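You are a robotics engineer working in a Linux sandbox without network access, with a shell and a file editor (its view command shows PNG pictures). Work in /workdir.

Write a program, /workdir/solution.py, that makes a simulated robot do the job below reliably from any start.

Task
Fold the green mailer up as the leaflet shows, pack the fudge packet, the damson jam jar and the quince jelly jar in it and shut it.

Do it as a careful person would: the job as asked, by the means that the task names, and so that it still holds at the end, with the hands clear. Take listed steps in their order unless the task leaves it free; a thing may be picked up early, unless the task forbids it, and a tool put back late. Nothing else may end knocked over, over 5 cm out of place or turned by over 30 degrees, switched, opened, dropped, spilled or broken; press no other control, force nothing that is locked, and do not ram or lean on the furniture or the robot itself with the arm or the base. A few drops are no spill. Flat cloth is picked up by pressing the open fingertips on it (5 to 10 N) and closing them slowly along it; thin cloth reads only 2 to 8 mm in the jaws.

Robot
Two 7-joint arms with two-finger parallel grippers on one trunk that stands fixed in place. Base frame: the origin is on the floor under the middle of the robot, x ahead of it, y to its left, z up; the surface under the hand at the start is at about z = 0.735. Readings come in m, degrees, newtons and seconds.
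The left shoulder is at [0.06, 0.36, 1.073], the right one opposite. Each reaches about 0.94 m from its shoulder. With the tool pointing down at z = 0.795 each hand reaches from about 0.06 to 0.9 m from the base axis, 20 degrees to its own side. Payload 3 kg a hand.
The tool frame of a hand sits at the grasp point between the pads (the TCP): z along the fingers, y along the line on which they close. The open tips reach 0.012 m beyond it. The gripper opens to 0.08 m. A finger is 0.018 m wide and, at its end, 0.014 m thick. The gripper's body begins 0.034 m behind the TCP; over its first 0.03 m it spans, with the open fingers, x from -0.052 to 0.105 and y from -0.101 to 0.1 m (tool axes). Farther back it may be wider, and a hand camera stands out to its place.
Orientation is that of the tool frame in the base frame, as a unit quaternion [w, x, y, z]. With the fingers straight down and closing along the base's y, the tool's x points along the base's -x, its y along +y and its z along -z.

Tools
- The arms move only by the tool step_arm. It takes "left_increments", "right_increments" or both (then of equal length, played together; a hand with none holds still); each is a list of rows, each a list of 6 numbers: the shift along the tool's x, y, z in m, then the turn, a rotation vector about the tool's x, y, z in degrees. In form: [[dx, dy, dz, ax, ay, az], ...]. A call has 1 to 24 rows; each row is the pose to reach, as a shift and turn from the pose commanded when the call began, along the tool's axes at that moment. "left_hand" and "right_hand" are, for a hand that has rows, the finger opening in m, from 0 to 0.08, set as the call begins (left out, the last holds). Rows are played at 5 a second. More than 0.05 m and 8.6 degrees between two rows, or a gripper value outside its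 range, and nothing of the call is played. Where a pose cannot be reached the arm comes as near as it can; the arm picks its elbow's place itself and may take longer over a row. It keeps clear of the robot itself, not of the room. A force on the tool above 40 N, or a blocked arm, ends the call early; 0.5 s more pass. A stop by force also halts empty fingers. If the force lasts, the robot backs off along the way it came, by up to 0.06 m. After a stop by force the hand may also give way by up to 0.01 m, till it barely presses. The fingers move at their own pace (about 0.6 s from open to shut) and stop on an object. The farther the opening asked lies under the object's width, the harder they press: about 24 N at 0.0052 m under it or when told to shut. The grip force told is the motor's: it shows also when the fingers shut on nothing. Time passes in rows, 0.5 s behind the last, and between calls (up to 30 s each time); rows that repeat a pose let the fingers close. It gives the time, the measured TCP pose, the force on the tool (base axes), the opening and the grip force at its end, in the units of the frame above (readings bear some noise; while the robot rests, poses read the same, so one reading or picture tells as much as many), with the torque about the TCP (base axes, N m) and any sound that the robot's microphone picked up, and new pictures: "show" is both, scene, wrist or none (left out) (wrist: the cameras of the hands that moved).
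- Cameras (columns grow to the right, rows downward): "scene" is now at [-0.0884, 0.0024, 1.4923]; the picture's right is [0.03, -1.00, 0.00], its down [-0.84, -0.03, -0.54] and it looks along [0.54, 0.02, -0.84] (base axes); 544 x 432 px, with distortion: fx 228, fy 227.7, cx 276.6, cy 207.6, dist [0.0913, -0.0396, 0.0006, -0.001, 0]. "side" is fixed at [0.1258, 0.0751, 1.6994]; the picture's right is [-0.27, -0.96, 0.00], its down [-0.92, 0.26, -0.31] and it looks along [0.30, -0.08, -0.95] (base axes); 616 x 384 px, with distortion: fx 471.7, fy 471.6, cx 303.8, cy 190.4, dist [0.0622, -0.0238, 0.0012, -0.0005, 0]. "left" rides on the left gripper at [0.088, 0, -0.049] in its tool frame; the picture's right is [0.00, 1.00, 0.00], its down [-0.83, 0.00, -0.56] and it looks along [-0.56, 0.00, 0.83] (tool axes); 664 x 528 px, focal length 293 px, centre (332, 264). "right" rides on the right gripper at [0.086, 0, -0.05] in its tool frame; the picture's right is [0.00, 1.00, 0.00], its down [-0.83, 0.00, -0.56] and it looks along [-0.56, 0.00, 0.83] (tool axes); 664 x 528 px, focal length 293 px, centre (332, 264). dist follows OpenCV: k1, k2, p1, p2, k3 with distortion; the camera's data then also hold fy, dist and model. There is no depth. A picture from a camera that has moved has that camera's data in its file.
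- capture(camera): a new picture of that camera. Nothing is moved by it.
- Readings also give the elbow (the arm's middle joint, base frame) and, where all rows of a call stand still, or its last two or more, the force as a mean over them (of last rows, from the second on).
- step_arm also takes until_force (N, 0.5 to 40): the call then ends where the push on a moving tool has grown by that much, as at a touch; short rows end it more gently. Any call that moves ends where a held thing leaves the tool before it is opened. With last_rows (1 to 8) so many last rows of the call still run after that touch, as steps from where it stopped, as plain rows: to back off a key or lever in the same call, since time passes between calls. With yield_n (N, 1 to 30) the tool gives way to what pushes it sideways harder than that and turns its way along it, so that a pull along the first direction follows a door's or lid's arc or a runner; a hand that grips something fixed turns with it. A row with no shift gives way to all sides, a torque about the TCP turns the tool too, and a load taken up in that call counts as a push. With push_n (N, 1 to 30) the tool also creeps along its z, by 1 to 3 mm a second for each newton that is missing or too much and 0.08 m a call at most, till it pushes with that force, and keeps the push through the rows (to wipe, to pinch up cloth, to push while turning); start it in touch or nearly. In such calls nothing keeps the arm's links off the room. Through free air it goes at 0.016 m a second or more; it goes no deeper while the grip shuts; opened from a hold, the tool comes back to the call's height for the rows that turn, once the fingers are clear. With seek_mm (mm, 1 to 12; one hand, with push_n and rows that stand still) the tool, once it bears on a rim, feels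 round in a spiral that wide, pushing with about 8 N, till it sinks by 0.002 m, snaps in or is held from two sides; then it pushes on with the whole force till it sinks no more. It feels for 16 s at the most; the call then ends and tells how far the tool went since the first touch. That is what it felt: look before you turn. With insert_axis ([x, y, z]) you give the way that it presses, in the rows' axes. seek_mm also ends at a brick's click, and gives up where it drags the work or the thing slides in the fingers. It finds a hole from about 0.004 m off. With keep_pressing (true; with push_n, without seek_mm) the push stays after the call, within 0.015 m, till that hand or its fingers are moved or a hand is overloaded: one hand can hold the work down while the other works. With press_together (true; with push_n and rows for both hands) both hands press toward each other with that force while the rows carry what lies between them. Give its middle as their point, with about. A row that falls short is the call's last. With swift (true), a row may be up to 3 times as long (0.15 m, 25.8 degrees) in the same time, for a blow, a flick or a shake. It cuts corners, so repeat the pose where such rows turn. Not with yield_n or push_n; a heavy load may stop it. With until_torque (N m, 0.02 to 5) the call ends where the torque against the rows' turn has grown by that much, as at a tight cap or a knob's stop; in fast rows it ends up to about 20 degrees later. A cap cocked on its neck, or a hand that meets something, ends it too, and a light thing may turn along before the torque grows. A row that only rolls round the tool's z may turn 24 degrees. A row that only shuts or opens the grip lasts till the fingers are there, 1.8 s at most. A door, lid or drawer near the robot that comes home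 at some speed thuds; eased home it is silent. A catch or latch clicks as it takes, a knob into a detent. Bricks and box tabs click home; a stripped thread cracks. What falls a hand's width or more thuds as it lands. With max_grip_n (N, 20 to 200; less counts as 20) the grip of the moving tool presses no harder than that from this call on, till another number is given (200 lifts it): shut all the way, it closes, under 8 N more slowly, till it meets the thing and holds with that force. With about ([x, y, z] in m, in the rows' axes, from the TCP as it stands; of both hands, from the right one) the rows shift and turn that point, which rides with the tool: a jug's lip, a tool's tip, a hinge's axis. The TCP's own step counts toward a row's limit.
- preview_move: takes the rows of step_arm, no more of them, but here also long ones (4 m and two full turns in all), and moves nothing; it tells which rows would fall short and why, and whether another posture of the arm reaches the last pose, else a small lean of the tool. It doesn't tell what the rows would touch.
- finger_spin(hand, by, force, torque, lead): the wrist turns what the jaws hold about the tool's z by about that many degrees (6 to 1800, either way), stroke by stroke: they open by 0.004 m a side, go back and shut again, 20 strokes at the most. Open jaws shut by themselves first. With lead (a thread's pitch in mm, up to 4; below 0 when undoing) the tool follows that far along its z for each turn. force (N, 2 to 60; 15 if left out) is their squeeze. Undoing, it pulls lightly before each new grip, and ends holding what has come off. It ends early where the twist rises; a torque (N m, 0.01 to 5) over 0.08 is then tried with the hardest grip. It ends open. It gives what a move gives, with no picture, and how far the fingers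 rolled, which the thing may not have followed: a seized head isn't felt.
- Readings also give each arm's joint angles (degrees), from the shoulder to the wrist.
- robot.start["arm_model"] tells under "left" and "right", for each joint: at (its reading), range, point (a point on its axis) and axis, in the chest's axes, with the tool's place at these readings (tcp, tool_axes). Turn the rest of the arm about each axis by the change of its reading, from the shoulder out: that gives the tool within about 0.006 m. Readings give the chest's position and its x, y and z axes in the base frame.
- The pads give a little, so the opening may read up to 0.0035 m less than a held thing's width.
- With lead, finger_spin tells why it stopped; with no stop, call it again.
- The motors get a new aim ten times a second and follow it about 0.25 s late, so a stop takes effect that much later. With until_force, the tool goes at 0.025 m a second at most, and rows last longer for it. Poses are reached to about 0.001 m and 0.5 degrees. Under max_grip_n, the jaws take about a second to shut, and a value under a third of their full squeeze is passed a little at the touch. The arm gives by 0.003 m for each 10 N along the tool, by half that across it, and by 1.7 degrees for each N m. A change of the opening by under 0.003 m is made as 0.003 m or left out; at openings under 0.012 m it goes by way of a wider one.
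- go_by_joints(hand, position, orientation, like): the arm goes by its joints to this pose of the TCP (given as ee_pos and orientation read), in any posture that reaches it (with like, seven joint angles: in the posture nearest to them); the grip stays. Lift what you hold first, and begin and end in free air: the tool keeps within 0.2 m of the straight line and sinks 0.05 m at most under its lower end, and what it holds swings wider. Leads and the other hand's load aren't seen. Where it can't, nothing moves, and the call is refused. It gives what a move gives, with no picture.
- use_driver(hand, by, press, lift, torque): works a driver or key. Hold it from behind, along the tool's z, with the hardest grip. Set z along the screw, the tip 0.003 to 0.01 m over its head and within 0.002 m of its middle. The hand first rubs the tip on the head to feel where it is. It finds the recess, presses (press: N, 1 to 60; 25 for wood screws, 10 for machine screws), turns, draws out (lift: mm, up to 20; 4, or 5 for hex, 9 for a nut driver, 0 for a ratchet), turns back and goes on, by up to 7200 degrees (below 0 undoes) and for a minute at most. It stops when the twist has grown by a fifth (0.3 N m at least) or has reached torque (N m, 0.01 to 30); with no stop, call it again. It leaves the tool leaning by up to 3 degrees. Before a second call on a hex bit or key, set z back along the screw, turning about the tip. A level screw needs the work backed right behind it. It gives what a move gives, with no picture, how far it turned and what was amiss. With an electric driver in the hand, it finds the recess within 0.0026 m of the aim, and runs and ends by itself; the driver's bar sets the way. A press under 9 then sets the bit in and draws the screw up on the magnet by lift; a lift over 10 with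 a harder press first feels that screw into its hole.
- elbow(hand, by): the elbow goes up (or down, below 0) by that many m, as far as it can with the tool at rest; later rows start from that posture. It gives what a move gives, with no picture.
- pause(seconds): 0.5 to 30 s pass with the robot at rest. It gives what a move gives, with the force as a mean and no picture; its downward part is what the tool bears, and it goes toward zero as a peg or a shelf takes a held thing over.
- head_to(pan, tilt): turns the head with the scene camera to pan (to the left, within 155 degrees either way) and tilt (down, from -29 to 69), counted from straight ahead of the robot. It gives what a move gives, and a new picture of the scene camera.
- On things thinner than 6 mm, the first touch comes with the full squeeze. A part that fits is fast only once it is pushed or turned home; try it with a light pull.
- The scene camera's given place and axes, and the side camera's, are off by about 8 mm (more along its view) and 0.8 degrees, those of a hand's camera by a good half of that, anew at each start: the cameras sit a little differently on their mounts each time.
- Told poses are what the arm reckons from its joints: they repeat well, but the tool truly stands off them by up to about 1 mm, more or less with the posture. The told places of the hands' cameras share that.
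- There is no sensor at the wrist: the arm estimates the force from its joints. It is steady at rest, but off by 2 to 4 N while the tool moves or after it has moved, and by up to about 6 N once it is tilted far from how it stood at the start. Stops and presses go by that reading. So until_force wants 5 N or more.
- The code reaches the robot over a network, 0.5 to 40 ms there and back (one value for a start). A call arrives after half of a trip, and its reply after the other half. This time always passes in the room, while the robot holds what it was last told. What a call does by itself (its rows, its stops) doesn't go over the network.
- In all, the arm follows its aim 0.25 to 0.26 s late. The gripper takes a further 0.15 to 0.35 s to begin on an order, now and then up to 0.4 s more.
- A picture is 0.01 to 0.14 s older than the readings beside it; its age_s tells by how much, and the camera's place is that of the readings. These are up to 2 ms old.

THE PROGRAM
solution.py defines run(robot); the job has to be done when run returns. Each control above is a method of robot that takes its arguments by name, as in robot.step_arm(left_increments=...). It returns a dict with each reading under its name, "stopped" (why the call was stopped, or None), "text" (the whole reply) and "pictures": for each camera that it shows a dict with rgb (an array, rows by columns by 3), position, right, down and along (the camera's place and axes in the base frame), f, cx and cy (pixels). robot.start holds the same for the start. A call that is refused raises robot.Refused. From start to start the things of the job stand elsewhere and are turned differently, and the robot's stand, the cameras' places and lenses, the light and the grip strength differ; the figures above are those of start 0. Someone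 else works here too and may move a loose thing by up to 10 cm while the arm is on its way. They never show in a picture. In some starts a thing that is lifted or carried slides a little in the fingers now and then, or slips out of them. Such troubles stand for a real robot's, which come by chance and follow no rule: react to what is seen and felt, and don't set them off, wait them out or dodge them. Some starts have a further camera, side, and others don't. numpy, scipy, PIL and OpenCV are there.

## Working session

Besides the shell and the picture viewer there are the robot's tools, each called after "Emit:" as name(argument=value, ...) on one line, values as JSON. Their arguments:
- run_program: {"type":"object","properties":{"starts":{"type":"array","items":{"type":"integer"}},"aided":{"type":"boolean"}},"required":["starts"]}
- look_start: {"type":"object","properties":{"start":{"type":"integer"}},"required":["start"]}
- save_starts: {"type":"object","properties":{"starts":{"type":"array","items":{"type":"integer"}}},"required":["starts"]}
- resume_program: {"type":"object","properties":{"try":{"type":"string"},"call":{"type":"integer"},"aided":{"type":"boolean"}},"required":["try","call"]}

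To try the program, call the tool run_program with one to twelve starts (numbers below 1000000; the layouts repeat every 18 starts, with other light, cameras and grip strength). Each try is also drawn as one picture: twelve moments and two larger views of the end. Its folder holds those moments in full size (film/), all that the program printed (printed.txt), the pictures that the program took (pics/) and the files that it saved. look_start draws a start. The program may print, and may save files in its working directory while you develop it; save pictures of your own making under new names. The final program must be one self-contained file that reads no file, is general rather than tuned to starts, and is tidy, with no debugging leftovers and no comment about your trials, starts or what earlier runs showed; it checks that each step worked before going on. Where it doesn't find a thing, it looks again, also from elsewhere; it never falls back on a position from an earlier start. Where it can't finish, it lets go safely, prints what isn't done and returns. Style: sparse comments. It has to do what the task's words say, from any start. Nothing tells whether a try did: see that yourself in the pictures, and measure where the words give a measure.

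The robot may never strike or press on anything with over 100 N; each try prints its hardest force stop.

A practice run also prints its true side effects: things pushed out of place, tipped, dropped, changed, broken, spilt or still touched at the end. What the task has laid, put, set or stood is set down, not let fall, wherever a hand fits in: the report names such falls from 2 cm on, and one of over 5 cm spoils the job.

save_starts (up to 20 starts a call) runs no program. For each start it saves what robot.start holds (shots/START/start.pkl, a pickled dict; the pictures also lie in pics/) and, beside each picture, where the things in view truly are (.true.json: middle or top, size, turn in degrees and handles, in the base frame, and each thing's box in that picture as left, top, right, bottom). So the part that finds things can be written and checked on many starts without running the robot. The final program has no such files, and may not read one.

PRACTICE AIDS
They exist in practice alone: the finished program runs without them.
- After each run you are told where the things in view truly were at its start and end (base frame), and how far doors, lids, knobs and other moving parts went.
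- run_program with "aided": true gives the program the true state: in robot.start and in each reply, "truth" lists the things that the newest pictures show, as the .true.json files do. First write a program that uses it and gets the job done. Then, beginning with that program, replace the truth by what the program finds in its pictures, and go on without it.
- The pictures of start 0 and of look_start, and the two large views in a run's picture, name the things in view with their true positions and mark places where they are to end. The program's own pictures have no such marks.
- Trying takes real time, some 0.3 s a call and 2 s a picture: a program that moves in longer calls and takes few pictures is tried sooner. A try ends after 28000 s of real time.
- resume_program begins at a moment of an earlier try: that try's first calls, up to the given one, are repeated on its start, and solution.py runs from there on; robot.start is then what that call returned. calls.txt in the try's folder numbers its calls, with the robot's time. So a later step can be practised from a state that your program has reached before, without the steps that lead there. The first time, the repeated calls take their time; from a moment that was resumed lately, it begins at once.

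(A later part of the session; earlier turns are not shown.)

```bash
cd /workdir/dev; ls -la; cat a_base.py
```

```text
total 184
drwxr-xr-x 2 agent agent  4096 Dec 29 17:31 .
drwxr-xr-x 7 agent agent  4096 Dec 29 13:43 ..
-rw-r--r-- 1 agent agent 10248 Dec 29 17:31 a_base.py
-rw-r--r-- 1 agent agent  4236 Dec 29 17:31 b_flat.py
-rw-r--r-- 1 agent agent  1180 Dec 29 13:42 e1.py
-rw-r--r-- 1 agent agent   888 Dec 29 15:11 e10.py
-rw-r--r-- 1 agent agent  1288 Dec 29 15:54 e11.py
-rw-r--r-- 1 agent agent   833 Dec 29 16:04 e12.py
-rw-r--r-- 1 agent agent  1432 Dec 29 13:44 e2.py
-rw-r--r-- 1 agent agent  1005 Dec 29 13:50 e3.py
-rw-r--r-- 1 agent agent   892 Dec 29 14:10 e4.py
-rw-r--r-- 1 agent agent  1309 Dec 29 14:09 e5.py
-rw-r--r-- 1 agent agent   635 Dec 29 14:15 e6.py
-rw-r--r-- 1 agent agent  1475 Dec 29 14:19 e7.py
-rw-r--r-- 1 agent agent  1721 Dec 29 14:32 e8.py
-rw-r--r-- 1 agent agent   978 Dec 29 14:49 e9.py
-rw-r--r-- 1 agent agent  9180 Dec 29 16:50 geo.py
-rw-r--r-- 1 agent agent  1463 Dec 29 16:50 kin.py
-rwxr-xr-x 1 agent agent    78 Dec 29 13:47 last.sh
-rw-r--r-- 1 agent agent   737 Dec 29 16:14 lay.py
-rw-r--r-- 1 agent agent  4782 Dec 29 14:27 lib0.py
-rw-r--r-- 1 agent agent  5577 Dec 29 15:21 lib1.py
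-rw-r--r-- 1 agent agent   691 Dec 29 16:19 m1.py
-rw-r--r-- 1 agent agent  1385 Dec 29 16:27 m2.py
-rw-r--r-- 1 agent agent  1848 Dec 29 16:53 m3.py
-rw-r--r-- 1 agent agent   420 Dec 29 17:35 m4.py
-rw-r--r-- 1 agent agent   686 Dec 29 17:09 m5.py
-rwxr-xr-x 1 agent agent    55 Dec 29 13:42 mk.sh
-rw-r--r-- 1 agent agent  1166 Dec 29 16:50 rect.py
-rw-r--r-- 1 agent agent  1005 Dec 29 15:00 t1.py
-rw-r--r-- 1 agent agent   626 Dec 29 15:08 t2.py
-rw-r--r-- 1 agent agent   725 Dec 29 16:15 t3.py
-rw-r--r-- 1 agent agent  1439 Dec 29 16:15 t4.py
-rw-r--r-- 1 agent agent  1170 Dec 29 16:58 t5.py
-rw-r--r-- 1 agent agent   425 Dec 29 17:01 t6.py
-rw-r--r-- 1 agent agent   936 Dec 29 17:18 t7.py
-rw-r--r-- 1 agent agent   433 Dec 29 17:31 t8.py
-rw-r--r-- 1 agent agent   710 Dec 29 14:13 top.py
-rw-r--r-- 1 agent agent  2565 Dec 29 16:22 z_dbg.py
import numpy as np
import cv2
from scipy.optimize import least_squares
from scipy.spatial.transform import Rotation

TIP = 12.3
DOWN = np.diag([-1.0, 1.0, -1.0])
HANDS = ('left', 'right')
SIGN = {'left': 1, 'right': -1}


class Trouble(Exception):
    """A step did not come out as planned."""


def vec(*a):
    return np.array(a, float)


def cs(a):
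    return np.cos(np.radians(a))


def sn(a):
    return np.sin(np.radians(a))


def wrap(a, period=360):
    return (a + period / 2) % period - period / 2


def turn(axis, a):
    x, y, z = axis
    k = np.array([[0, -z, y], [z, 0, -x], [-y, x, 0.0]])
    return np.eye(3) + sn(a) * k + (1 - cs(a)) * k @ k


def rx(a):
    return turn((1, 0, 0), a)


def ry(a):
    return turn((0, 1, 0), a)


def rz(a):
    return turn((0, 0, 1), a)


def hand(camera, toward=0, lean=0):
    """Fingers down, camera at one azimuth, the wrist leaning toward another."""
    return turn((-sn(toward), cs(toward), 0), lean) @ rz(camera - 180) @ DOWN


def at(R, point, x=0, y=0):
    """The pose that puts the point x, y of the fingertips' end face there."""
    return np.asarray(point, float) - R @ vec(x, y, TIP), R


def shifted(pose, *d):
    return pose[0] + vec(*d), pose[1]


# The mailer's own frame, in mm: x along the base, y toward the lid.
HINGES = {'front': ('base', (0, -49), (-1, 0)), 'back': ('base', (0, 49), (1, 0)),
          'lid': ('back', (0, 112), (1, 0)), 'flap': ('lid', (0, 206.6), (1, 0))}
for _end, _s in (('L', -1), ('R', 1)):
    for _name, _parent, _x in (('fear', 'front', 87.4), ('bear', 'back', 87.4), ('out', 'base', 90.8),
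                               ('top', 'out' + _end, 153.8), ('in', 'top' + _end, 160.6), ('wing', 'lid', 79.6)):
        HINGES[_name + _end] = (_parent, (_s * _x, 0), (0, -_s))


def panel(name, folds):
    if name == 'base':
        return np.eye(3), vec(0, 0, 1.5)
    parent, point, axis = HINGES[name]
    R, t = panel(parent, folds)
    Q, point = turn((*axis, 0), folds.get(name, 0)), vec(*point, 0)
    return R @ Q, t + R @ (point - Q @ point)


def on(name, folds, x, y, z=0):
    """Where a point of the flat blank is once the card is folded."""
    R, t = panel(name, folds)
    return R @ vec(x, y, z) + t


def against(R, name, folds, x, y, face=-1, gap=0):
    """The pose in which the shut fingertips touch a panel's outer (-1) or inner face."""
    normal = panel(name, folds)[0][:, 2] * face
    off = 1.5 + gap + 9 * abs(normal @ R[:, 0]) + 14 * abs(normal @ R[:, 1])
    return at(R, on(name, folds, x, y) + normal * off)


class Rig:
    """The two arms, moved in mm in a frame that lies on the table."""

    def __init__(self, robot):
        self.robot, self.now = robot, robot.start
        self.origin, self.axes = vec(0, 0, 735), np.eye(3)
        self.goal = {h: self.measured(h) for h in HANDS}
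        self.load = {}

    def call(self, name, **kw):
        reply = getattr(self.robot, name)(**kw)
        if 'left_ee_pos' in reply:
            self.now = reply
        return reply

    def frame(self, x=0, y=0, yaw=0):
        self.origin, self.axes = vec(x, y, self.origin[2]), rz(yaw)

    def measured(self, h):
        w, x, y, z = self.now[h + '_orientation']
        return 1000 * vec(*self.now[h + '_ee_pos']), Rotation.from_quat([x, y, z, w]).as_matrix()

    def local(self, pose):
        return self.axes.T @ (pose[0] - self.origin), self.axes.T @ pose[1]

    def world(self, pose):
        return self.origin + self.axes @ pose[0], self.axes @ pose[1]

    def pose(self, h):
        return self.local(self.measured(h))

    def aim(self, h):
        return self.local(self.goal[h])

    def force(self, h):
        return self.axes.T @ vec(*self.now[h + '_wrist_force'])

    def opening(self, h):
        return 1000 * self.now[h + '_opening']

    def rows(self, paths, step, swing):
        """Cuts paths with equally many poses into rows that are played together."""
        rows, last = {h: [] for h in paths}, dict(self.goal)
        for poses in zip(*paths.values()):
            ends = {h: self.world(p) for h, p in zip(paths, poses)}
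            spin = {h: Rotation.from_matrix(last[h][1].T @ R).as_rotvec() for h, (_, R) in ends.items()}
            n = max(max(np.linalg.norm(ends[h][0] - last[h][0]) / step, np.degrees(np.linalg.norm(spin[h])) / swing)
                    for h in ends)
            n = max(1, int(np.ceil(n - 1e-6)))
            for h, (p, _) in ends.items():
                p0, R0 = last[h]
                rows[h] += [(p0 + (p - p0) * i / n, R0 @ Rotation.from_rotvec(spin[h] * i / n).as_matrix())
                            for i in range(1, n + 1)]
            last.update(ends)
        return rows

    def move(self, paths, step=40, swing=8, jaws=None, strict=True, **kw):
        """Follows the paths; returns why it was stopped, if it was."""
        rows = self.rows(paths, step, swing)
        self.heard = ''
        for first in range(0, len(rows[next(iter(paths))]), 24):
            args = dict(kw)
            for h in paths:
                p0, R0 = self.goal[h]
                args[h + '_increments'] = [
                    [*map(float, R0.T @ (p - p0) / 1000), *map(float, Rotation.from_matrix(R0.T @ R).as_rotvec(degrees=True))]
                    for p, R in rows[h][first:first + 24]]
                if first == 0 and jaws and jaws.get(h) is not None:
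                    args[h + '_hand'] = jaws[h] / 1000
            reply = self.call('step_arm', **args)
            self.heard += reply['text']
            for h in paths:
                self.goal[h] = rows[h][first:first + 24][-1]
            short = 'as far as the arm can' in reply['text']
            if short or reply['stopped']:
                trace(self, reply)
                wanted, self.goal = self.goal, {h: self.measured(h) for h in HANDS}
                if short and strict:
                    raise Trouble('a pose is out of reach')
                if reply['stopped'] and 'as was asked' not in reply['stopped'] and 'left the tool' not in reply['stopped']:
                    raise Trouble('the arm met something')
                # A stop also relaxes the idle hand, which has to bear down again.
                for h in set(HANDS) - set(paths):
                    if np.linalg.norm(wanted[h][0] - self.goal[h][0]) > 1.5:
                        self.go(h, self.local(wanted[h]), step=3)
                return reply['stopped'] or 'short'
        return None

    def go(self, h, *poses, step=40, swing=8, jaws=None, **kw):
        return self.move({h: poses}, step, swing, {h: jaws}, **kw)

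    def by(self, h, *d, **kw):
        return self.go(h, shifted(self.aim(h), *d), **kw)

    def grip(self, h, jaws, rows=4, **kw):
        return self.go(h, *[self.aim(h)] * rows, jaws=jaws, **kw)

    def probe(self, h, step, most, force=4):
        """Goes on in steps until the hand bears on something; the first step has to be free."""
        way = vec(*step) / np.linalg.norm(step)
        self.by(h, *step)
        free = self.force(h)
        for _ in range(most):
            self.by(h, *step)
            print('   probe',round((free - self.force(h)) @ way,1),end='')
            if (free - self.force(h)) @ way > force:
                return self.pose(h)[0]
        raise Trouble('nothing was felt where it should be')

    def posture(self, h, pose, swivel=0):
        """Joint angles for a pose in the base frame, with the elbow up and the wrist clear of its stops."""
        model = {k: np.array(v, float) for k, v in self.robot.start['arm_model'][h].items()}
        low, high = model['range'].T
        chest, axes = 1000 * vec(*self.robot.start['chest position']), np.array(self.robot.start['chest axes']).T
        goal, facing = axes.T @ (pose[0] - chest), axes.T @ pose[1]
        found = []
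        for q5, q7 in ((0, -30), (70, -130), (-70, 60), (70, 20), (-70, -100)):
            q = vec(0, 25, swivel, 130, q5, 40, q7)
            for _ in range(40):
                R, t, points, spins = np.eye(3), np.zeros(3), [], []
                for point, axis, a in zip(1000 * model['point'], model['axis'], q - model['at']):
                    points.append(R @ point + t)
                    spins.append(R @ axis / np.linalg.norm(axis))
                    Q = turn(spins[-1], a)
                    R, t = Q @ R, Q @ (t - points[-1]) + points[-1]
                tcp = R @ (1000 * model['tcp']) + t
                miss = np.r_[goal - tcp, 300 * Rotation.from_matrix(facing @ model['tool_axes'] @ R.T).as_rotvec()]
                if np.linalg.norm(miss) < 1:
                    cramp = np.maximum(0, 40 - np.minimum(q - low, high - q)).sum()
                    found.append((abs(q[4]) + 3 * cramp + 5 * max(0, 10 - q[5]), list(q)))
                    break
                J = np.vstack([np.cross(spins, tcp - np.array(points)).T, 300 * np.array(spins).T])
                J[:, 2] = 0
                d = np.degrees(J.T @ np.linalg.solve(J @ J.T + 100 * np.eye(6), miss))
                q = np.clip(q + d * min(1, 20 / np.abs(d).max()), low + 3, high - 3)
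        return [*map(float, min(found)[1])] if found else None

    def jump(self, h, pose, swivel=0):
        """A long way through free air, gone by the joints so that the elbow does not wander."""
        p, R = self.world(pose)
        x, y, z, w = map(float, Rotation.from_matrix(R).as_quat())
        like = self.posture(h, (p, R), swivel) or self.now[h + '_joint angles']
        try:
            reply = self.call('go_by_joints', hand=h, position=[*map(float, p / 1000)], orientation=[w, x, y, z], like=like)
        except self.robot.Refused as why:
            print('  REFUSED',why)
            return self.go(h, pose)
        self.goal[h] = self.measured(h)
        if reply['stopped']:
            trace(self, reply)
            raise Trouble('the arm met something')

    def rise(self, h, height):
        p, R = self.aim(h)
        if p[2] < height - 1:
            self.go(h, (vec(*p[:2], height), R))

    def travel(self, h, pose, height, jaws=None, swivel=0):
        """Up to that height, across, and down to the pose."""
        self.rise(h, height)
        self.jump(h, (vec(*pose[0][:2], max(height, pose[0][2])), pose[1]), swivel)
        self.go(h, pose, jaws=jaws)
```

```bash
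cd /workdir/dev; cat z_dbg.py b_flat.py m1.py m4.py mk.sh
```

```text
TRUE={'base':'green mailer','front':'front wall','back':'back wall','lid':'lid','flap':'tuck flap'}
for n,w in(('L','left'),('R','right')):
    for k,v in(('fear','front ear'),('bear','back ear'),('out','outer wall'),('top','wall top'),('in','inner wall'),('wing','lid wing')): TRUE[k+n]=w+' '+v
MID={'base':(0,0),'front':(0,-80),'back':(0,80.6),'lid':(0,159.4)}
for n,s in(('L',-1),('R',1)):
    for k,v in(('fear',(108.8,-79)),('bear',(108.8,79)),('out',(122.4,0)),('top',(157.3,0)),('in',(191.3,0)),('wing',(102.5,159.1))): MID[k+n]=(s*v[0],v[1])
TH={}
def trace(rig,reply):
    if 'as was asked' in (reply['stopped'] or ''): return
    ex=[l for l in reply['text'].split('\n') if not l.startswith(('time','left_','right_','chest','head','left joints','right joints','stops so','truth'))]
    print('  MSG',' | '.join(ex)[:260]); say(rig,'  ',*HANDS)
def say(rig,tag,*hs):
    for h in hs: print(f"{tag} {h[0]} p={rig.pose(h)[0].round().astype(int)} F={rig.force(h).round().astype(int)} o={rig.opening(h):.0f} q={np.round(rig.now[h+'_joint angles']).astype(int)}".replace('  ',' '))
def truth(rig,*cams):
    new={}
    for c in cams or ('scene',):
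        for x in rig.call('capture',camera=c).get('truth') or (): new[x['name'].replace('green mailer ','')]=x
    TH.update(new)
    folds={k:TH[v]['now'] for k,v in TRUE.items() if 'now' in TH.get(v,{})}
    def fresh(k): return k=='base' or (TRUE[k] in new and fresh(HINGES[k][0]))
    ks=[k for k in MID if TRUE[k] in new and fresh(k)]
    m=TH.get('green mailer')
    if len(ks)<2: return (m['centre'][0]*1000,m['centre'][1]*1000,m['yaw']),folds,new
    P=np.array([on(k,folds,*MID[k])[:2] for k in ks]); Q=np.array([new[TRUE[k]]['centre'][:2] for k in ks])*1000
    a=(P-P.mean(0))@[1,1j]; b=(Q-Q.mean(0))@[1,1j]; yaw=np.degrees(np.angle((b*a.conj()).sum()))
    return (*(Q.mean(0)-rz(yaw)[:2,:2]@P.mean(0)),yaw),folds,new
def look(rig,tag,*cams,only=None):
    pose,folds,new=truth(rig,*cams); m=TH['green mailer']
    d=rig.axes.T@(vec(*pose[:2],735)-rig.origin)
    print(tag,' '.join(f"{k}={v:.0f}{'?'*(TRUE[k] not in new)}" for k,v in folds.items() if abs(v)>2.5 and (only is None or k in only.split())),f"|{d[0]:.0f},{d[1]:.0f},{wrap(pose[2]-np.degrees(np.arctan2(rig.axes[1,0],rig.axes[0,0]))):.1f}",f"t{m['tilt']}"*(m['tilt']>0))
    return pose,folds
def see(rig,*cams):
    pose,folds,_=truth(rig,*cams); rig.frame(*pose); return pose,folds
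COUNT=[0]
_call=Rig.call
def _counted(self,name,**kw):
    COUNT[0]+=1; return _call(self,name,**kw)
Rig.call=_counted
def mark(t): print('@',COUNT[0],t)


def rest(rig, *hands, height=150):
    for h in hands:
        rig.rise(h, height)
        rig.jump(h, rig.local((vec(470, 340 * SIGN[h], rig.origin[2] + 230), DOWN)))


def slide_blank(rig, target):
    """Two fingertips turn and slide the flat blank, stroke by stroke."""
    hub = vec(0, 40, 0)
    for _ in range(8):
        (x, y, yaw), _ = see(rig)
        left = wrap(target[2] - yaw)
        if abs(left) < 3 and np.hypot(target[0] - x, target[1] - y) < 10:
            return
        a = left / max(1, np.ceil(abs(left) / 60))
        rig.frame()
        start, end = vec(x, y, 0) + rz(yaw) @ hub, vec(*target[:2], 0) + rz(target[2]) @ hub

        def poses(t, z):
            line = a * (t - .5)
            return {h: at(hand(180 + line, line + 90 * SIGN[h], 8),
                          start + (end - start) * t + rz(line) @ vec(0, 115 * SIGN[h], z), y=14 * SIGN[h]) for h in HANDS}

        def play(*marks, **kw):
            rig.move({h: [poses(*m)[h] for m in marks] for h in HANDS}, **kw)

        for h in HANDS:
            rig.jump(h, poses(0, 120)[h])
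        play((0, 12), jaws=dict.fromkeys(HANDS, 0))
        play((0, -2), step=3)
        play(*[(t, -2) for t in np.linspace(0, 1, 13)], step=10)
        play((1, 10), (1, 120))
        rest(rig, *HANDS)
        look(rig,'slid')
    raise Trouble('the blank did not slide into place')


def hold_down(rig, h, point, toward, force=18, jaws=45):
    """Presses two fingertips on flat card, with the wrist leaning out of the way."""
    R = hand(toward + 180, toward, 45)
    rig.travel(h, at(R, (*point, 15), -9), 150, jaws)
    rig.go(h, at(R, (*point, 3 - force / 2.4), -9), step=3)


def pad(lean, y, z):
    """The pose that puts the lower edge of the outer open finger's pad there."""
    return at(hand(180, -90, lean), (40, y, z), y=-40)


def lift_edge(rig):
    """A pad bears on the front edge and carries it up until the back crease keeps it off the table."""
    rig.travel('right', pad(3, -124, 7), 100, 80)
    floor = rig.probe('right', (0, 0, -2.5), 5)[2] - pad(3, 0, 0)[0][2]
    rig.go('right', pad(3, -121, floor + .1))
    crease = rig.probe('right', (0, 2.5, 0), 7)[1] - pad(3, 0, 0)[0][1] + 160.3

    def arc(a):
        r = 161 - np.interp(a, (0, 30), (3, 5))
        return pad(3, crease - r * cs(a), floor + .1 + r * sn(a))

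    rig.go('right', arc(0), step=1)
    rig.go('right', *map(arc, np.r_[1:8, 8:49:2]), shifted(arc(48), 0, -30, 6), step=8)
    return crease - 49


def wall_pose(base, wall, height=47, x=40, camera=180):
    """The pose that holds the front wall at one slope while the base is rolled up to another."""
    p = vec(x, 49 - 98 * cs(base) - height * cs(wall), 1.5 + 98 * sn(base) + height * sn(wall))
    return p, rx(90 - wall) @ hand(camera)


def scoop_wall(rig):
    """The same finger goes under the raised edge, carries it up, and the jaws shut on the wall."""
    def under(a, lean):
        return pad(lean, 49 - 161 * cs(a) + 27 * sn(lean), 161 * sn(a) - 27 * cs(lean))

    rig.travel('right', pad(40, -150, 14), 80, swivel=0)
    rig.go('right', pad(40, -102, 14), *[under(a, 42) for a in (14, 20, 26, 33)], step=8)
    look(rig,'under','right'); say(rig,'under','right')
    rig.grip('right', 0)


def roll(rig, height, *slopes, **kw):
    """Carries the held front wall through these pairs of base and wall slopes."""
    path = [wall_pose(*(np.array(a) + t * np.subtract(b, a)), height)
            for a, b in zip(slopes, slopes[1:]) for t in np.linspace(0, 1, 9)[1:]]
    rig.go('right', *path, step=10, swing=5, **kw)


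def crease_back(rig):
    """Rolls the base up over the lid, and returns how high up the front wall is held."""
    _, y, z = rig.pose('right')[0]
    height = np.hypot(49 - y, z - 1.5) - 98
    roll(rig, height, (47, 48), (74, 72), (44, 48))
    rig.by('left', 0, 0, 20, step=10)
    hold_down(rig, 'left', (-45, 198), 90, 15, 70)
    roll(rig, height, (44, 48), (92, 86))
    height = rig.probe('right', (0, 0, -2.5), 9, 7)[2] - 99.5
    print('height',height); look(rig,'92','right','scene')
    roll(rig, height, (92, 86), (118, 100), strict=False)
    say(rig,'122',*HANDS); look(rig,'122','right','scene')
    roll(rig, height, (108, 95), (70, 70))
    return height
def park(rig,h,p,yaw,z,to):
    R=hand(180+yaw); rig.travel(h,(vec(*p,z),R),150,75); rig.grip(h,0,5); rig.travel(h,(vec(*to,z+.5),DOWN),90,step=15); rig.grip(h,70); rig.by(h,0,0,100)
def run(robot):
    rig=Rig(robot); rest(rig,*HANDS); truth(rig)
    J=sorted([vec(*TH[k]['centre'][:2])*1000 for k in('damson jam jar','quince jelly jar')],key=lambda p:p[0])
    park(rig,'left',J[0],0,24,(380,470)); park(rig,'left',J[1],0,24,(500,470))
    f=TH['fudge packet']; park(rig,'right',vec(*f['centre'][:2])*1000,wrap(f['yaw'],180),15,(420,-440))
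    rest(rig,*HANDS)
    slide_blank(rig,(480,-60,0)); see(rig)
    fold_front(rig); look(rig,'front'); see(rig)
    raise_lid(rig); look(rig,'lid')
def run(robot):
    rig=Rig(robot); COUNT[0]=111
    see(rig,'right','scene'); h=41.4
    def f(): return truth(rig,'right')[1]['front']
    for t in (0,0,0,30,30,0):
        rig.grip('right',0); roll(rig,h,(0,75),(0,106)); a=f()
        if t: rig.call('pause',seconds=t)
        roll(rig,h,(0,106),(0,75)); rig.grip('right',60); b=f(); rig.call('pause',seconds=10); print(t,a,b,f())
    look(rig,'end','right','scene')
#!/bin/bash
cd /workdir/dev; cat "$@" > ../solution.py
```

```bash
cd /workdir/dev; cat geo.py; cat kin.py t7.py; ls ../runs | tail -5; cat ../runs/058_start4/printed.txt | tail -20
```

```text
"""offline geometric model, box frame in mm"""
import numpy as np, mujoco, cv2, itertools
from a_base import *
A=np.array
import kin
def box(x0,x1,y0,y1,z0,z1): return A(list(itertools.product((x0,x1),(y0,y1),(z0,z1))),float)
def prism(poly): return A([(x,y,z) for x,y in poly for z in(-1.5,1.5)],float)
def rect(x0,x1,y0,y1): return [(x0,y0),(x1,y0),(x1,y1),(x0,y1)]
mir=lambda P,sx,sy=1:[(sx*x,sy*y) for x,y in P]
EAR=[(87.5,51),(132.5,51),(132.5,94),(105,110),(87.5,110)]
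WING=[(80,115),(96,117),(112,126),(126,141),(133,157),(133,181),(80,199)]
FLAP=[(-74.5,206.6),(74.5,206.6),(74.5,245),(69,258),(56,263),(-56,263),(-69,258),(-74.5,245)]
# name: parent, hinge point, axis, outline
PAN={'base':(None,None,None,rect(-90.8,90.8,-49,49)),
 'front':('base',(0,-49),(-1,0),rect(-87.5,87.5,-112,-49)),
 'back':('base',(0,49),(1,0),rect(-87.5,87.5,49,112)),
 'lid':('back',(0,112),(1,0),rect(-80,80,112,206.6)),
 'flap':('lid',(0,206.6),(1,0),FLAP)}
for n,s in(('L',-1),('R',1)):
    PAN['fear'+n]=('front',(s*87.5,0),(0,-s),mir(EAR,s,-1)); PAN['bear'+n]=('back',(s*87.5,0),(0,-s),mir(EAR,s))
    PAN['out'+n]=('base',(s*90.8,0),(0,-s),mir(rect(90.8,153.8,-50,50),s))
    PAN['top'+n]=('out'+n,(s*153.8,0),(0,-s),mir(rect(153.8,160.7,-49,49),s))
    PAN['in'+n]=('top'+n,(s*160.7,0),(0,-s),mir([(160.7,-45),(222,-42.5),(222,42.5),(160.7,45)],s))
    PAN['wing'+n]=('lid',(s*80,0),(0,-s),mir(WING,s))
def panels(ang):
    T={}
    for n,(par,h,ax,_) in PAN.items():
        if par is None: T[n]=(np.eye(3),A([0,0,1.5])); continue
        Q=kin.rot(A([*ax,0.]),np.radians(ang.get(n,0))); h=A([*h,0.]); R,t=T[par]
        T[n]=(R@Q,t+R@(h-Q@h))
    return T
def pt(ang,n,x,y,z=0):
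    R,t=panels(ang)[n]; return R@A([x,y,z],float)+t
def cyl(r,z0,z1,n=12): return A([(r*np.cos(a),r*np.sin(a),z) for a in np.arange(n)*2*np.pi/n for z in(z0,z1)])
HAND={'body':np.vstack([box(-20,20,-100,100,-34,-35),box(-22,22,-101,101,-45,-46),box(-32,32,-100,100,-80,-92),box(-30,30,-85,85,-99,-100)]),
 'plug':box(-52,-25,-17,17,-85,-40),'cam':box(72,108,-16,16,-75,-36),'arm':box(20,80,-9,9,-100,-55),'l7':cyl(45,-100,-262)}
def finger(s): return {'tip':box(-9,9,0,s*14,-6,12.3),'root':np.vstack([box(-9,9,0,s*14,-6,-5),box(-10.5,10.5,0,s*26,-33,-34)])}
PARTS={}
for n,v in PAN.items(): PARTS[n]=prism(v[3])
for h in('left','right'):
    for k,v in HAND.items(): PARTS[h[0]+'.'+k]=v
    for s,n in((1,'P'),(-1,'N')):
        for k,v in finger(s).items(): PARTS[h[0]+'.'+k+n]=v
CAPS={'l6':(50,80),'l6b':(42,88),'l5d':(42,20),'l5t':(30,140),'l5':(60,100),'l4':(60,120),'l3':(60,150),'l2':(62,120),'l1':(65,283)}
x='<mujoco><asset>'+''.join(f'<mesh name="{n}" vertex="{" ".join(map(str,(v/1000).ravel()))}"/>' for n,v in PARTS.items())+'</asset><worldbody>'
x+=''.join(f'<body name="{n}" mocap="true"><geom name="{n}" type="mesh" mesh="{n}"/></body>' for n in PARTS)
x+=''.join(f'<body name="{h}.{n}" mocap="true"><geom name="{h}.{n}" type="capsule" size="{r/1000} {l/2000}"/></body>' for h in'lr' for n,(r,l) in CAPS.items())
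M=mujoco.MjModel.from_xml_string(x+'</worldbody></mujoco>'); Dd=mujoco.MjData(M)
GID={M.geom(i).name:i for i in range(M.ngeom)}
POSE={}
_q=np.zeros(4)
def put(n,R,t):
    POSE[n]=(R,t); i=M.body_mocapid[M.geom_bodyid[GID[n]]]; Dd.mocap_pos[i]=t/1000; mujoco.mju_mat2Quat(_q,np.ascontiguousarray(R).ravel()); Dd.mocap_quat[i]=_q
def zframe(z):
    z=z/np.linalg.norm(z); x=np.cross(z,[0,0,1.] if abs(z[2])<.9 else [1.,0,0]); x/=np.linalg.norm(x); return A([x,np.cross(z,x),z]).T
from scipy.optimize import nnls
def hulldist(a,b):
    U,V=verts(a),verts(b); m=U.mean(0); U=U-m; V=V-m; w=1e4
    K=np.vstack([np.hstack([U.T,-V.T]),w*np.r_[np.ones(len(U)),np.zeros(len(V))],w*np.r_[np.zeros(len(U)),np.ones(len(V))]])
    return float(nnls(K,A([0,0,0,w,w]),maxiter=2000)[1])
class Scene:
    def __init__(s,cx=.48,cy=0,yaw=-90): s.c=A([cx,cy,.735]); s.M=rz(yaw); s.q={}; s.has=set(); s.box({})
    def box(s,ang):
        s.ang=dict(ang)
        for n,(R,t) in panels(ang).items(): put(n,R,t)
    def hand(s,h,p,R,op=0):
        p=A(p,float); s.has.add(h)
        for k in HAND: put(h[0]+'.'+k,R,p)
        for g,n in((1,'P'),(-1,'N')):
            for k in('tip','root'): put(h[0]+'.'+k+n,R,p+R[:,1]*g*op/2)
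    def arm(s,h,q):
        s.q[h]=q; p,R,P,X=kin.fk(h,q,True); P=(P-s.c)@s.M*1000; X=X@s.M*(A([1,1,1,1,1,-1,1]) if h=='left' else A([-1,1,-1,1,-1,1,-1]))[:,None]; W=P[5]; f=-X[4]; o=np.cross(X[5],X[6]); o*=np.sign(o@(P[6]-W)); u=-X[2]
        C={'l6':(W+30*X[5],X[5]),'l6b':(W+44*o,o),'l5d':(W+75*X[5],X[5]),'l5t':(W-130*f+78*X[5],f),'l5':(W-260*f,f),'l4':(P[3],X[3]),'l3':(P[1]+171*u,u),'l2':(P[1],X[1]),'l1':(P[1]+191*X[0],X[0])}
        for n,(c,z) in C.items(): put(h[0]+'.'+n,zframe(z),c)
    def world(s,p,R): return s.c+s.M@A(p,float)/1000,s.M@R
    def solve(s,h,p,R,op=0,q0=None,q3=None):
        s.hand(h,p,R,op); q,e=kin.ik(h,*s.world(p,R),s.q[h] if q0 is None else q0,q3=q3); s.arm(h,q); return q,e
    def parts(s,h,arm=True): return [n for n in POSE if n.startswith(h[0]+'.') and (arm or n[2:] not in CAPS)]
    def dist(s,As,Bs,far=60,skip=()):
        mujoco.mj_kinematics(M,Dd); best=(far,None,None); G=Dd.geom_xpos; rb=M.geom_rbound
        for a in As:
            i=GID[a]
            for b in Bs:
                j=GID[b]
                if (a[2:],b) in skip: continue
                d=G[i]-G[j]
                if (d@d)**.5-rb[i]-rb[j]>best[0]/1000: continue
                d=mujoco.mj_geomDistance(M,Dd,i,j,far/1000,None)*1000
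                if abs(d)<1e-4: d=hulldist(a,b)
                if d<best[0]-1e-6: best=(round(d,1),a,b)
        return best
    def table(s,As):
        best=(1e3,None)
        for a in As:
            R,t=POSE[a]
            if a[2:] in CAPS: r,l=CAPS[a[2:]]; z=t[2]-abs(R[2,2])*l/2-r+(400 if a[2:]=='l1' else 0)
            else: z=(PARTS[a]@R[2]).min()+t[2]
            if z<best[0]: best=(round(float(z),1),a)
        return best
def verts(n):
    R,t=POSE[n]
    if n[2:] in CAPS and n[1]=='.':
        r,l=CAPS[n[2:]]; v=np.vstack([cyl(r,-l/2,l/2),cyl(r*.7,-l/2-r*.7,l/2+r*.7),[[0,0,l/2+r],[0,0,-l/2-r]]])
    else: v=PARTS[n]
    return v@R.T+t
from scipy.spatial import ConvexHull
def render(az=-60,el=30,sc=1.3,ctr=(0,0,80),size=(520,460),names=None):
    f=-A([cs(el)*cs(az),cs(el)*sn(az),sn(el)]); r=A([-sn(az),cs(az),0]); u=np.cross(r,f); W,H=size
    im=np.full((H,W,3),235,np.uint8); zb=np.full((H,W),1e9); yy,xx=np.mgrid[:H,:W]
    for n in names or POSE:
        v=verts(n)-A(ctr); P=np.c_[W/2+sc*v@r,H/2-sc*v@u,v@f]; hull=ConvexHull(v)
        col=A((70,160,70) if n in PAN else (200,140,110) if n[0]=='l' else (110,140,220))*(.55 if n[2:] in('cam','plug','arm') else 1)
        for tri,eq in zip(hull.simplices,hull.equations):
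            if eq[:3]@f>-1e-3: continue
            T=P[tri]; x0,y0=np.maximum(T[:,:2].min(0).astype(int),0); x1,y1=np.minimum(T[:,:2].max(0).astype(int)+2,(W,H))
            if x1<=x0 or y1<=y0: continue
            m=np.zeros((y1-y0,x1-x0),np.uint8); cv2.fillConvexPoly(m,np.round((T[:,:2]-(x0,y0))*16).astype(np.int32),1,shift=4)
            c=np.linalg.lstsq(np.c_[T[:,:2],np.ones(3)],T[:,2],rcond=None)[0]; z=np.clip(c[0]*xx[y0:y1,x0:x1]+c[1]*yy[y0:y1,x0:x1]+c[2],T[:,2].min(),T[:,2].max())
            k=(m>0)&(z<zb[y0:y1,x0:x1]); zb[y0:y1,x0:x1][k]=z[k]; im[y0:y1,x0:x1][k]=col*(.7+.3*eq[:3]@A([.3,-.5,.81]))
    e=np.abs(cv2.Laplacian(np.minimum(zb,500),cv2.CV_64F))>5; im[e]//=2
    return im
def overlay(s,pic,names=None,up=2):
    from rect import load,proj
    c=load(pic); im=cv2.resize(c['bgr'],None,fx=up,fy=up,interpolation=cv2.INTER_CUBIC)
    for n in names or POSE:
        w=s.c+verts(n)@s.M.T/1000
        if ((w-A(c['position']))@A(c['along'])).min()<.02: continue
        uv=(proj(c,w)+.5)*up-.5
        cv2.polylines(im,[cv2.convexHull(uv.astype(np.int32))],True,(0,255,255) if n in PAN else (0,0,255),1)
    return im
TIPS=('tipP','tipN','rootP','rootN')
def report(s,h,tag,touch=(),e=0):
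    o='left' if h=='right' else 'right'
    sk={(t,n) for t in TIPS for n in touch}
    a=s.dist(s.parts(h),list(PAN),skip=sk); t=s.dist([h[0]+'.'+k for k in TIPS],touch) if touch else None
    b=s.dist(s.parts(h),s.parts(o),120) if o in s.has else None
    f=lambda r:'-' if r is None or r[1] is None else ' '.join(map(str,r))
    print(f'{tag}: q={s.q[h].round().astype(int)}{" IKERR" if e>1e-3 else ""} box[{f(a)}] touch[{f(t)}] arm[{f(b)}] table{s.table([n for n in s.parts(h) if n[2:] not in TIPS])} side {max(abs((s.c+verts(h[0]+'.'+k)@s.M.T/1000)[:,1]).max() for k in('l4','l5','l6','l7')):.2f}')
Q0={'left':[7,-11,6,141,2,50,12],'right':[17,4,5,117,0,59,22]}
def reach(s,h,pose,op=0,fresh=False):
    """follows the pose from the last one in small steps, as the robot would"""
    if fresh or h not in s.q: s.q[h]=A(Q0[h],float)
    q=s.q[h]; p0,R0=kin.fk(h,q); p1,R1=s.world(*pose); w=Rotation.from_matrix(R0.T@R1).as_rotvec(); n=max(1,int(np.degrees(np.linalg.norm(w))/15),int(np.linalg.norm(p1-p0)/.08))
    for i in range(1,n+1): q,e=kin.ik(h,p0+(p1-p0)*i/n,R0@Rotation.from_rotvec(w*i/n).as_matrix(),q)
    s.hand(h,*pose,op); s.arm(h,q); return e
def chk(s,h,pose,tag,touch=(),op=0,fresh=False): report(s,h,tag,touch,reach(s,h,pose,op,fresh))
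import numpy as np,pickle
from a_base import *
A=np.array; Rot=Rotation
ST=pickle.load(open('/workdir/shots/0/start.pkl','rb'))
LO=A([-164,-99,-164,6,-164,-33,-209.]);HI=A([164,99,164,174,164,179,119.])
def rot(ax,a):
    K=A([[0,-ax[2],ax[1]],[ax[2],0,-ax[0]],[-ax[1],ax[0],0]]); return np.eye(3)+np.sin(a)*K+(1-np.cos(a))*K@K
MOD={h:{k:A(v,float) for k,v in ST['arm_model'][h].items()} for h in('left','right')}
def fk(h,q,full=False):
    m=MOD[h]; R=np.eye(3); t=A([0,0,1.073]); P=[];X=[]
    for i in range(7):
        ax=m['axis'][i]/np.linalg.norm(m['axis'][i]); p=R@m['point'][i]+t; a=R@ax; P.append(p);X.append(a)
        Q=rot(a,np.radians(q[i]-m['at'][i])); R=Q@R; t=Q@(t-p)+p
    p=R@m['tcp']+t; T=R@m['tool_axes'].T
    return (p,T,A(P),A(X)) if full else (p,T)
def ik(h,p,R,q0,it=60,q3=None):
    q=A(q0,float)
    for _ in range(it):
        c,T,P,X=fk(h,q,True)
        e=np.r_[p-c,.3*Rot.from_matrix(R@T.T).as_rotvec()]
        J=np.vstack([np.cross(X,c-P).T,.3*X.T])
        if q3 is not None: J[:,2]=0; q[2]=q3
        if np.linalg.norm(e)<2e-4: break
        d=np.degrees(J.T@np.linalg.solve(J@J.T+1e-4*np.eye(6),e)); d*=min(1,15/np.abs(d).max())
        q=np.clip(q+d,LO,HI)
    return q,np.linalg.norm(e)
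if __name__=='__main__':
    for h,q in(('right',[36,25,8,147,-24,8,62]),('right',[-10,-80,127,150,93,34,-138]),('left',[24,46,15,101,7,53,-144])):
        p,T,P,X=fk(h,q,True); print(p.round(3),T.round(2).tolist(),P.round(3).tolist())
from geo import *
import types
exec(open('b_flat.py').read())
rig=Rig(types.SimpleNamespace(start=kin.ST))
def pad(lean,y,z,depth=0,x=-40): return at(hand(180,-90,lean),(x,y+z*z/380+depth*sn(lean),z-depth*cs(lean)),y=-40)
for cx,cy,yaw,x in((400,120,0,40),(400,120,15,40),(480,120,0,40),(600,120,0,40),(483,-57,2,40),(400,40,0,40),(600,40,0,40)):
  s=Scene(cx/1000,cy/1000,yaw); rig.frame(cx,cy,yaw)
  path=[pad(3,-110,100,x=x)]+[pad(l,-110,z,d,x) for l,z,d in((3,0,0),(20,7,0),(40,22,0),(55,72,28))]+[wall_pose(x,b,w) for b,w in((90,85),(118,100),(60,68),(0,103))]
  s.q['right']=A(rig.posture('right',rig.world(path[0]),-35)); out=[]
  for a,b in zip(path,path[1:]):
    w=Rotation.from_matrix(a[1].T@b[1]).as_rotvec()
    for t in np.linspace(0,1,11)[1:]: e=reach(s,'right',(a[0]+(b[0]-a[0])*t,a[1]@Rotation.from_rotvec(w*t).as_matrix()))
    out.append(s.q['right'].round().astype(int)[[0,2,4,5]].tolist())
  print(cx,cy,yaw,x,out)
055_start4
056_start4
057_start4
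058_start4
059_start4
   probe 2.8   probe 8.9height 41.69999999999993
92 front=-5 back=92 |0,88,-2.1 t92
122 l p=[-45 199 18] F=[-3 1 18] o=69 q=[ 21 26  0 143 102 42 15]
122 r p=[ 40 103 131] F=[ 1 -2 8] o=3 q=[ 56 31 -14 107 -1 50 42]
122 front=-14 back=116 |2,112,-9.8 t116
@ 77 creased
set back=58 |-0,41,-0.8 t58
30s r p=[ 40 102 130] F=[ 2 -2 5] o=3 q=[ 57 31 -14 107 -1 50 42]
set2 back=66 |-0,52,-1.1 t66
set3 back=65 |-0,51,-1.1 t66
@ 91 again
down front=88 back=58 |-0,3,-0.2 t3
   probe 0.1   probe 5.9   probe 11.641.40000000000009
down front=91 back=58 |1,2,-0.1 
106 r p=[ 40 -37 42] F=[ 1 -1 2] o=3 q=[ 57 34 -23 123 -1 34 35]
106 front=105 back=59 |0,2,-0.2 
rel front=55 back=59 |-0,2,-0.2 
@ 111 end
```

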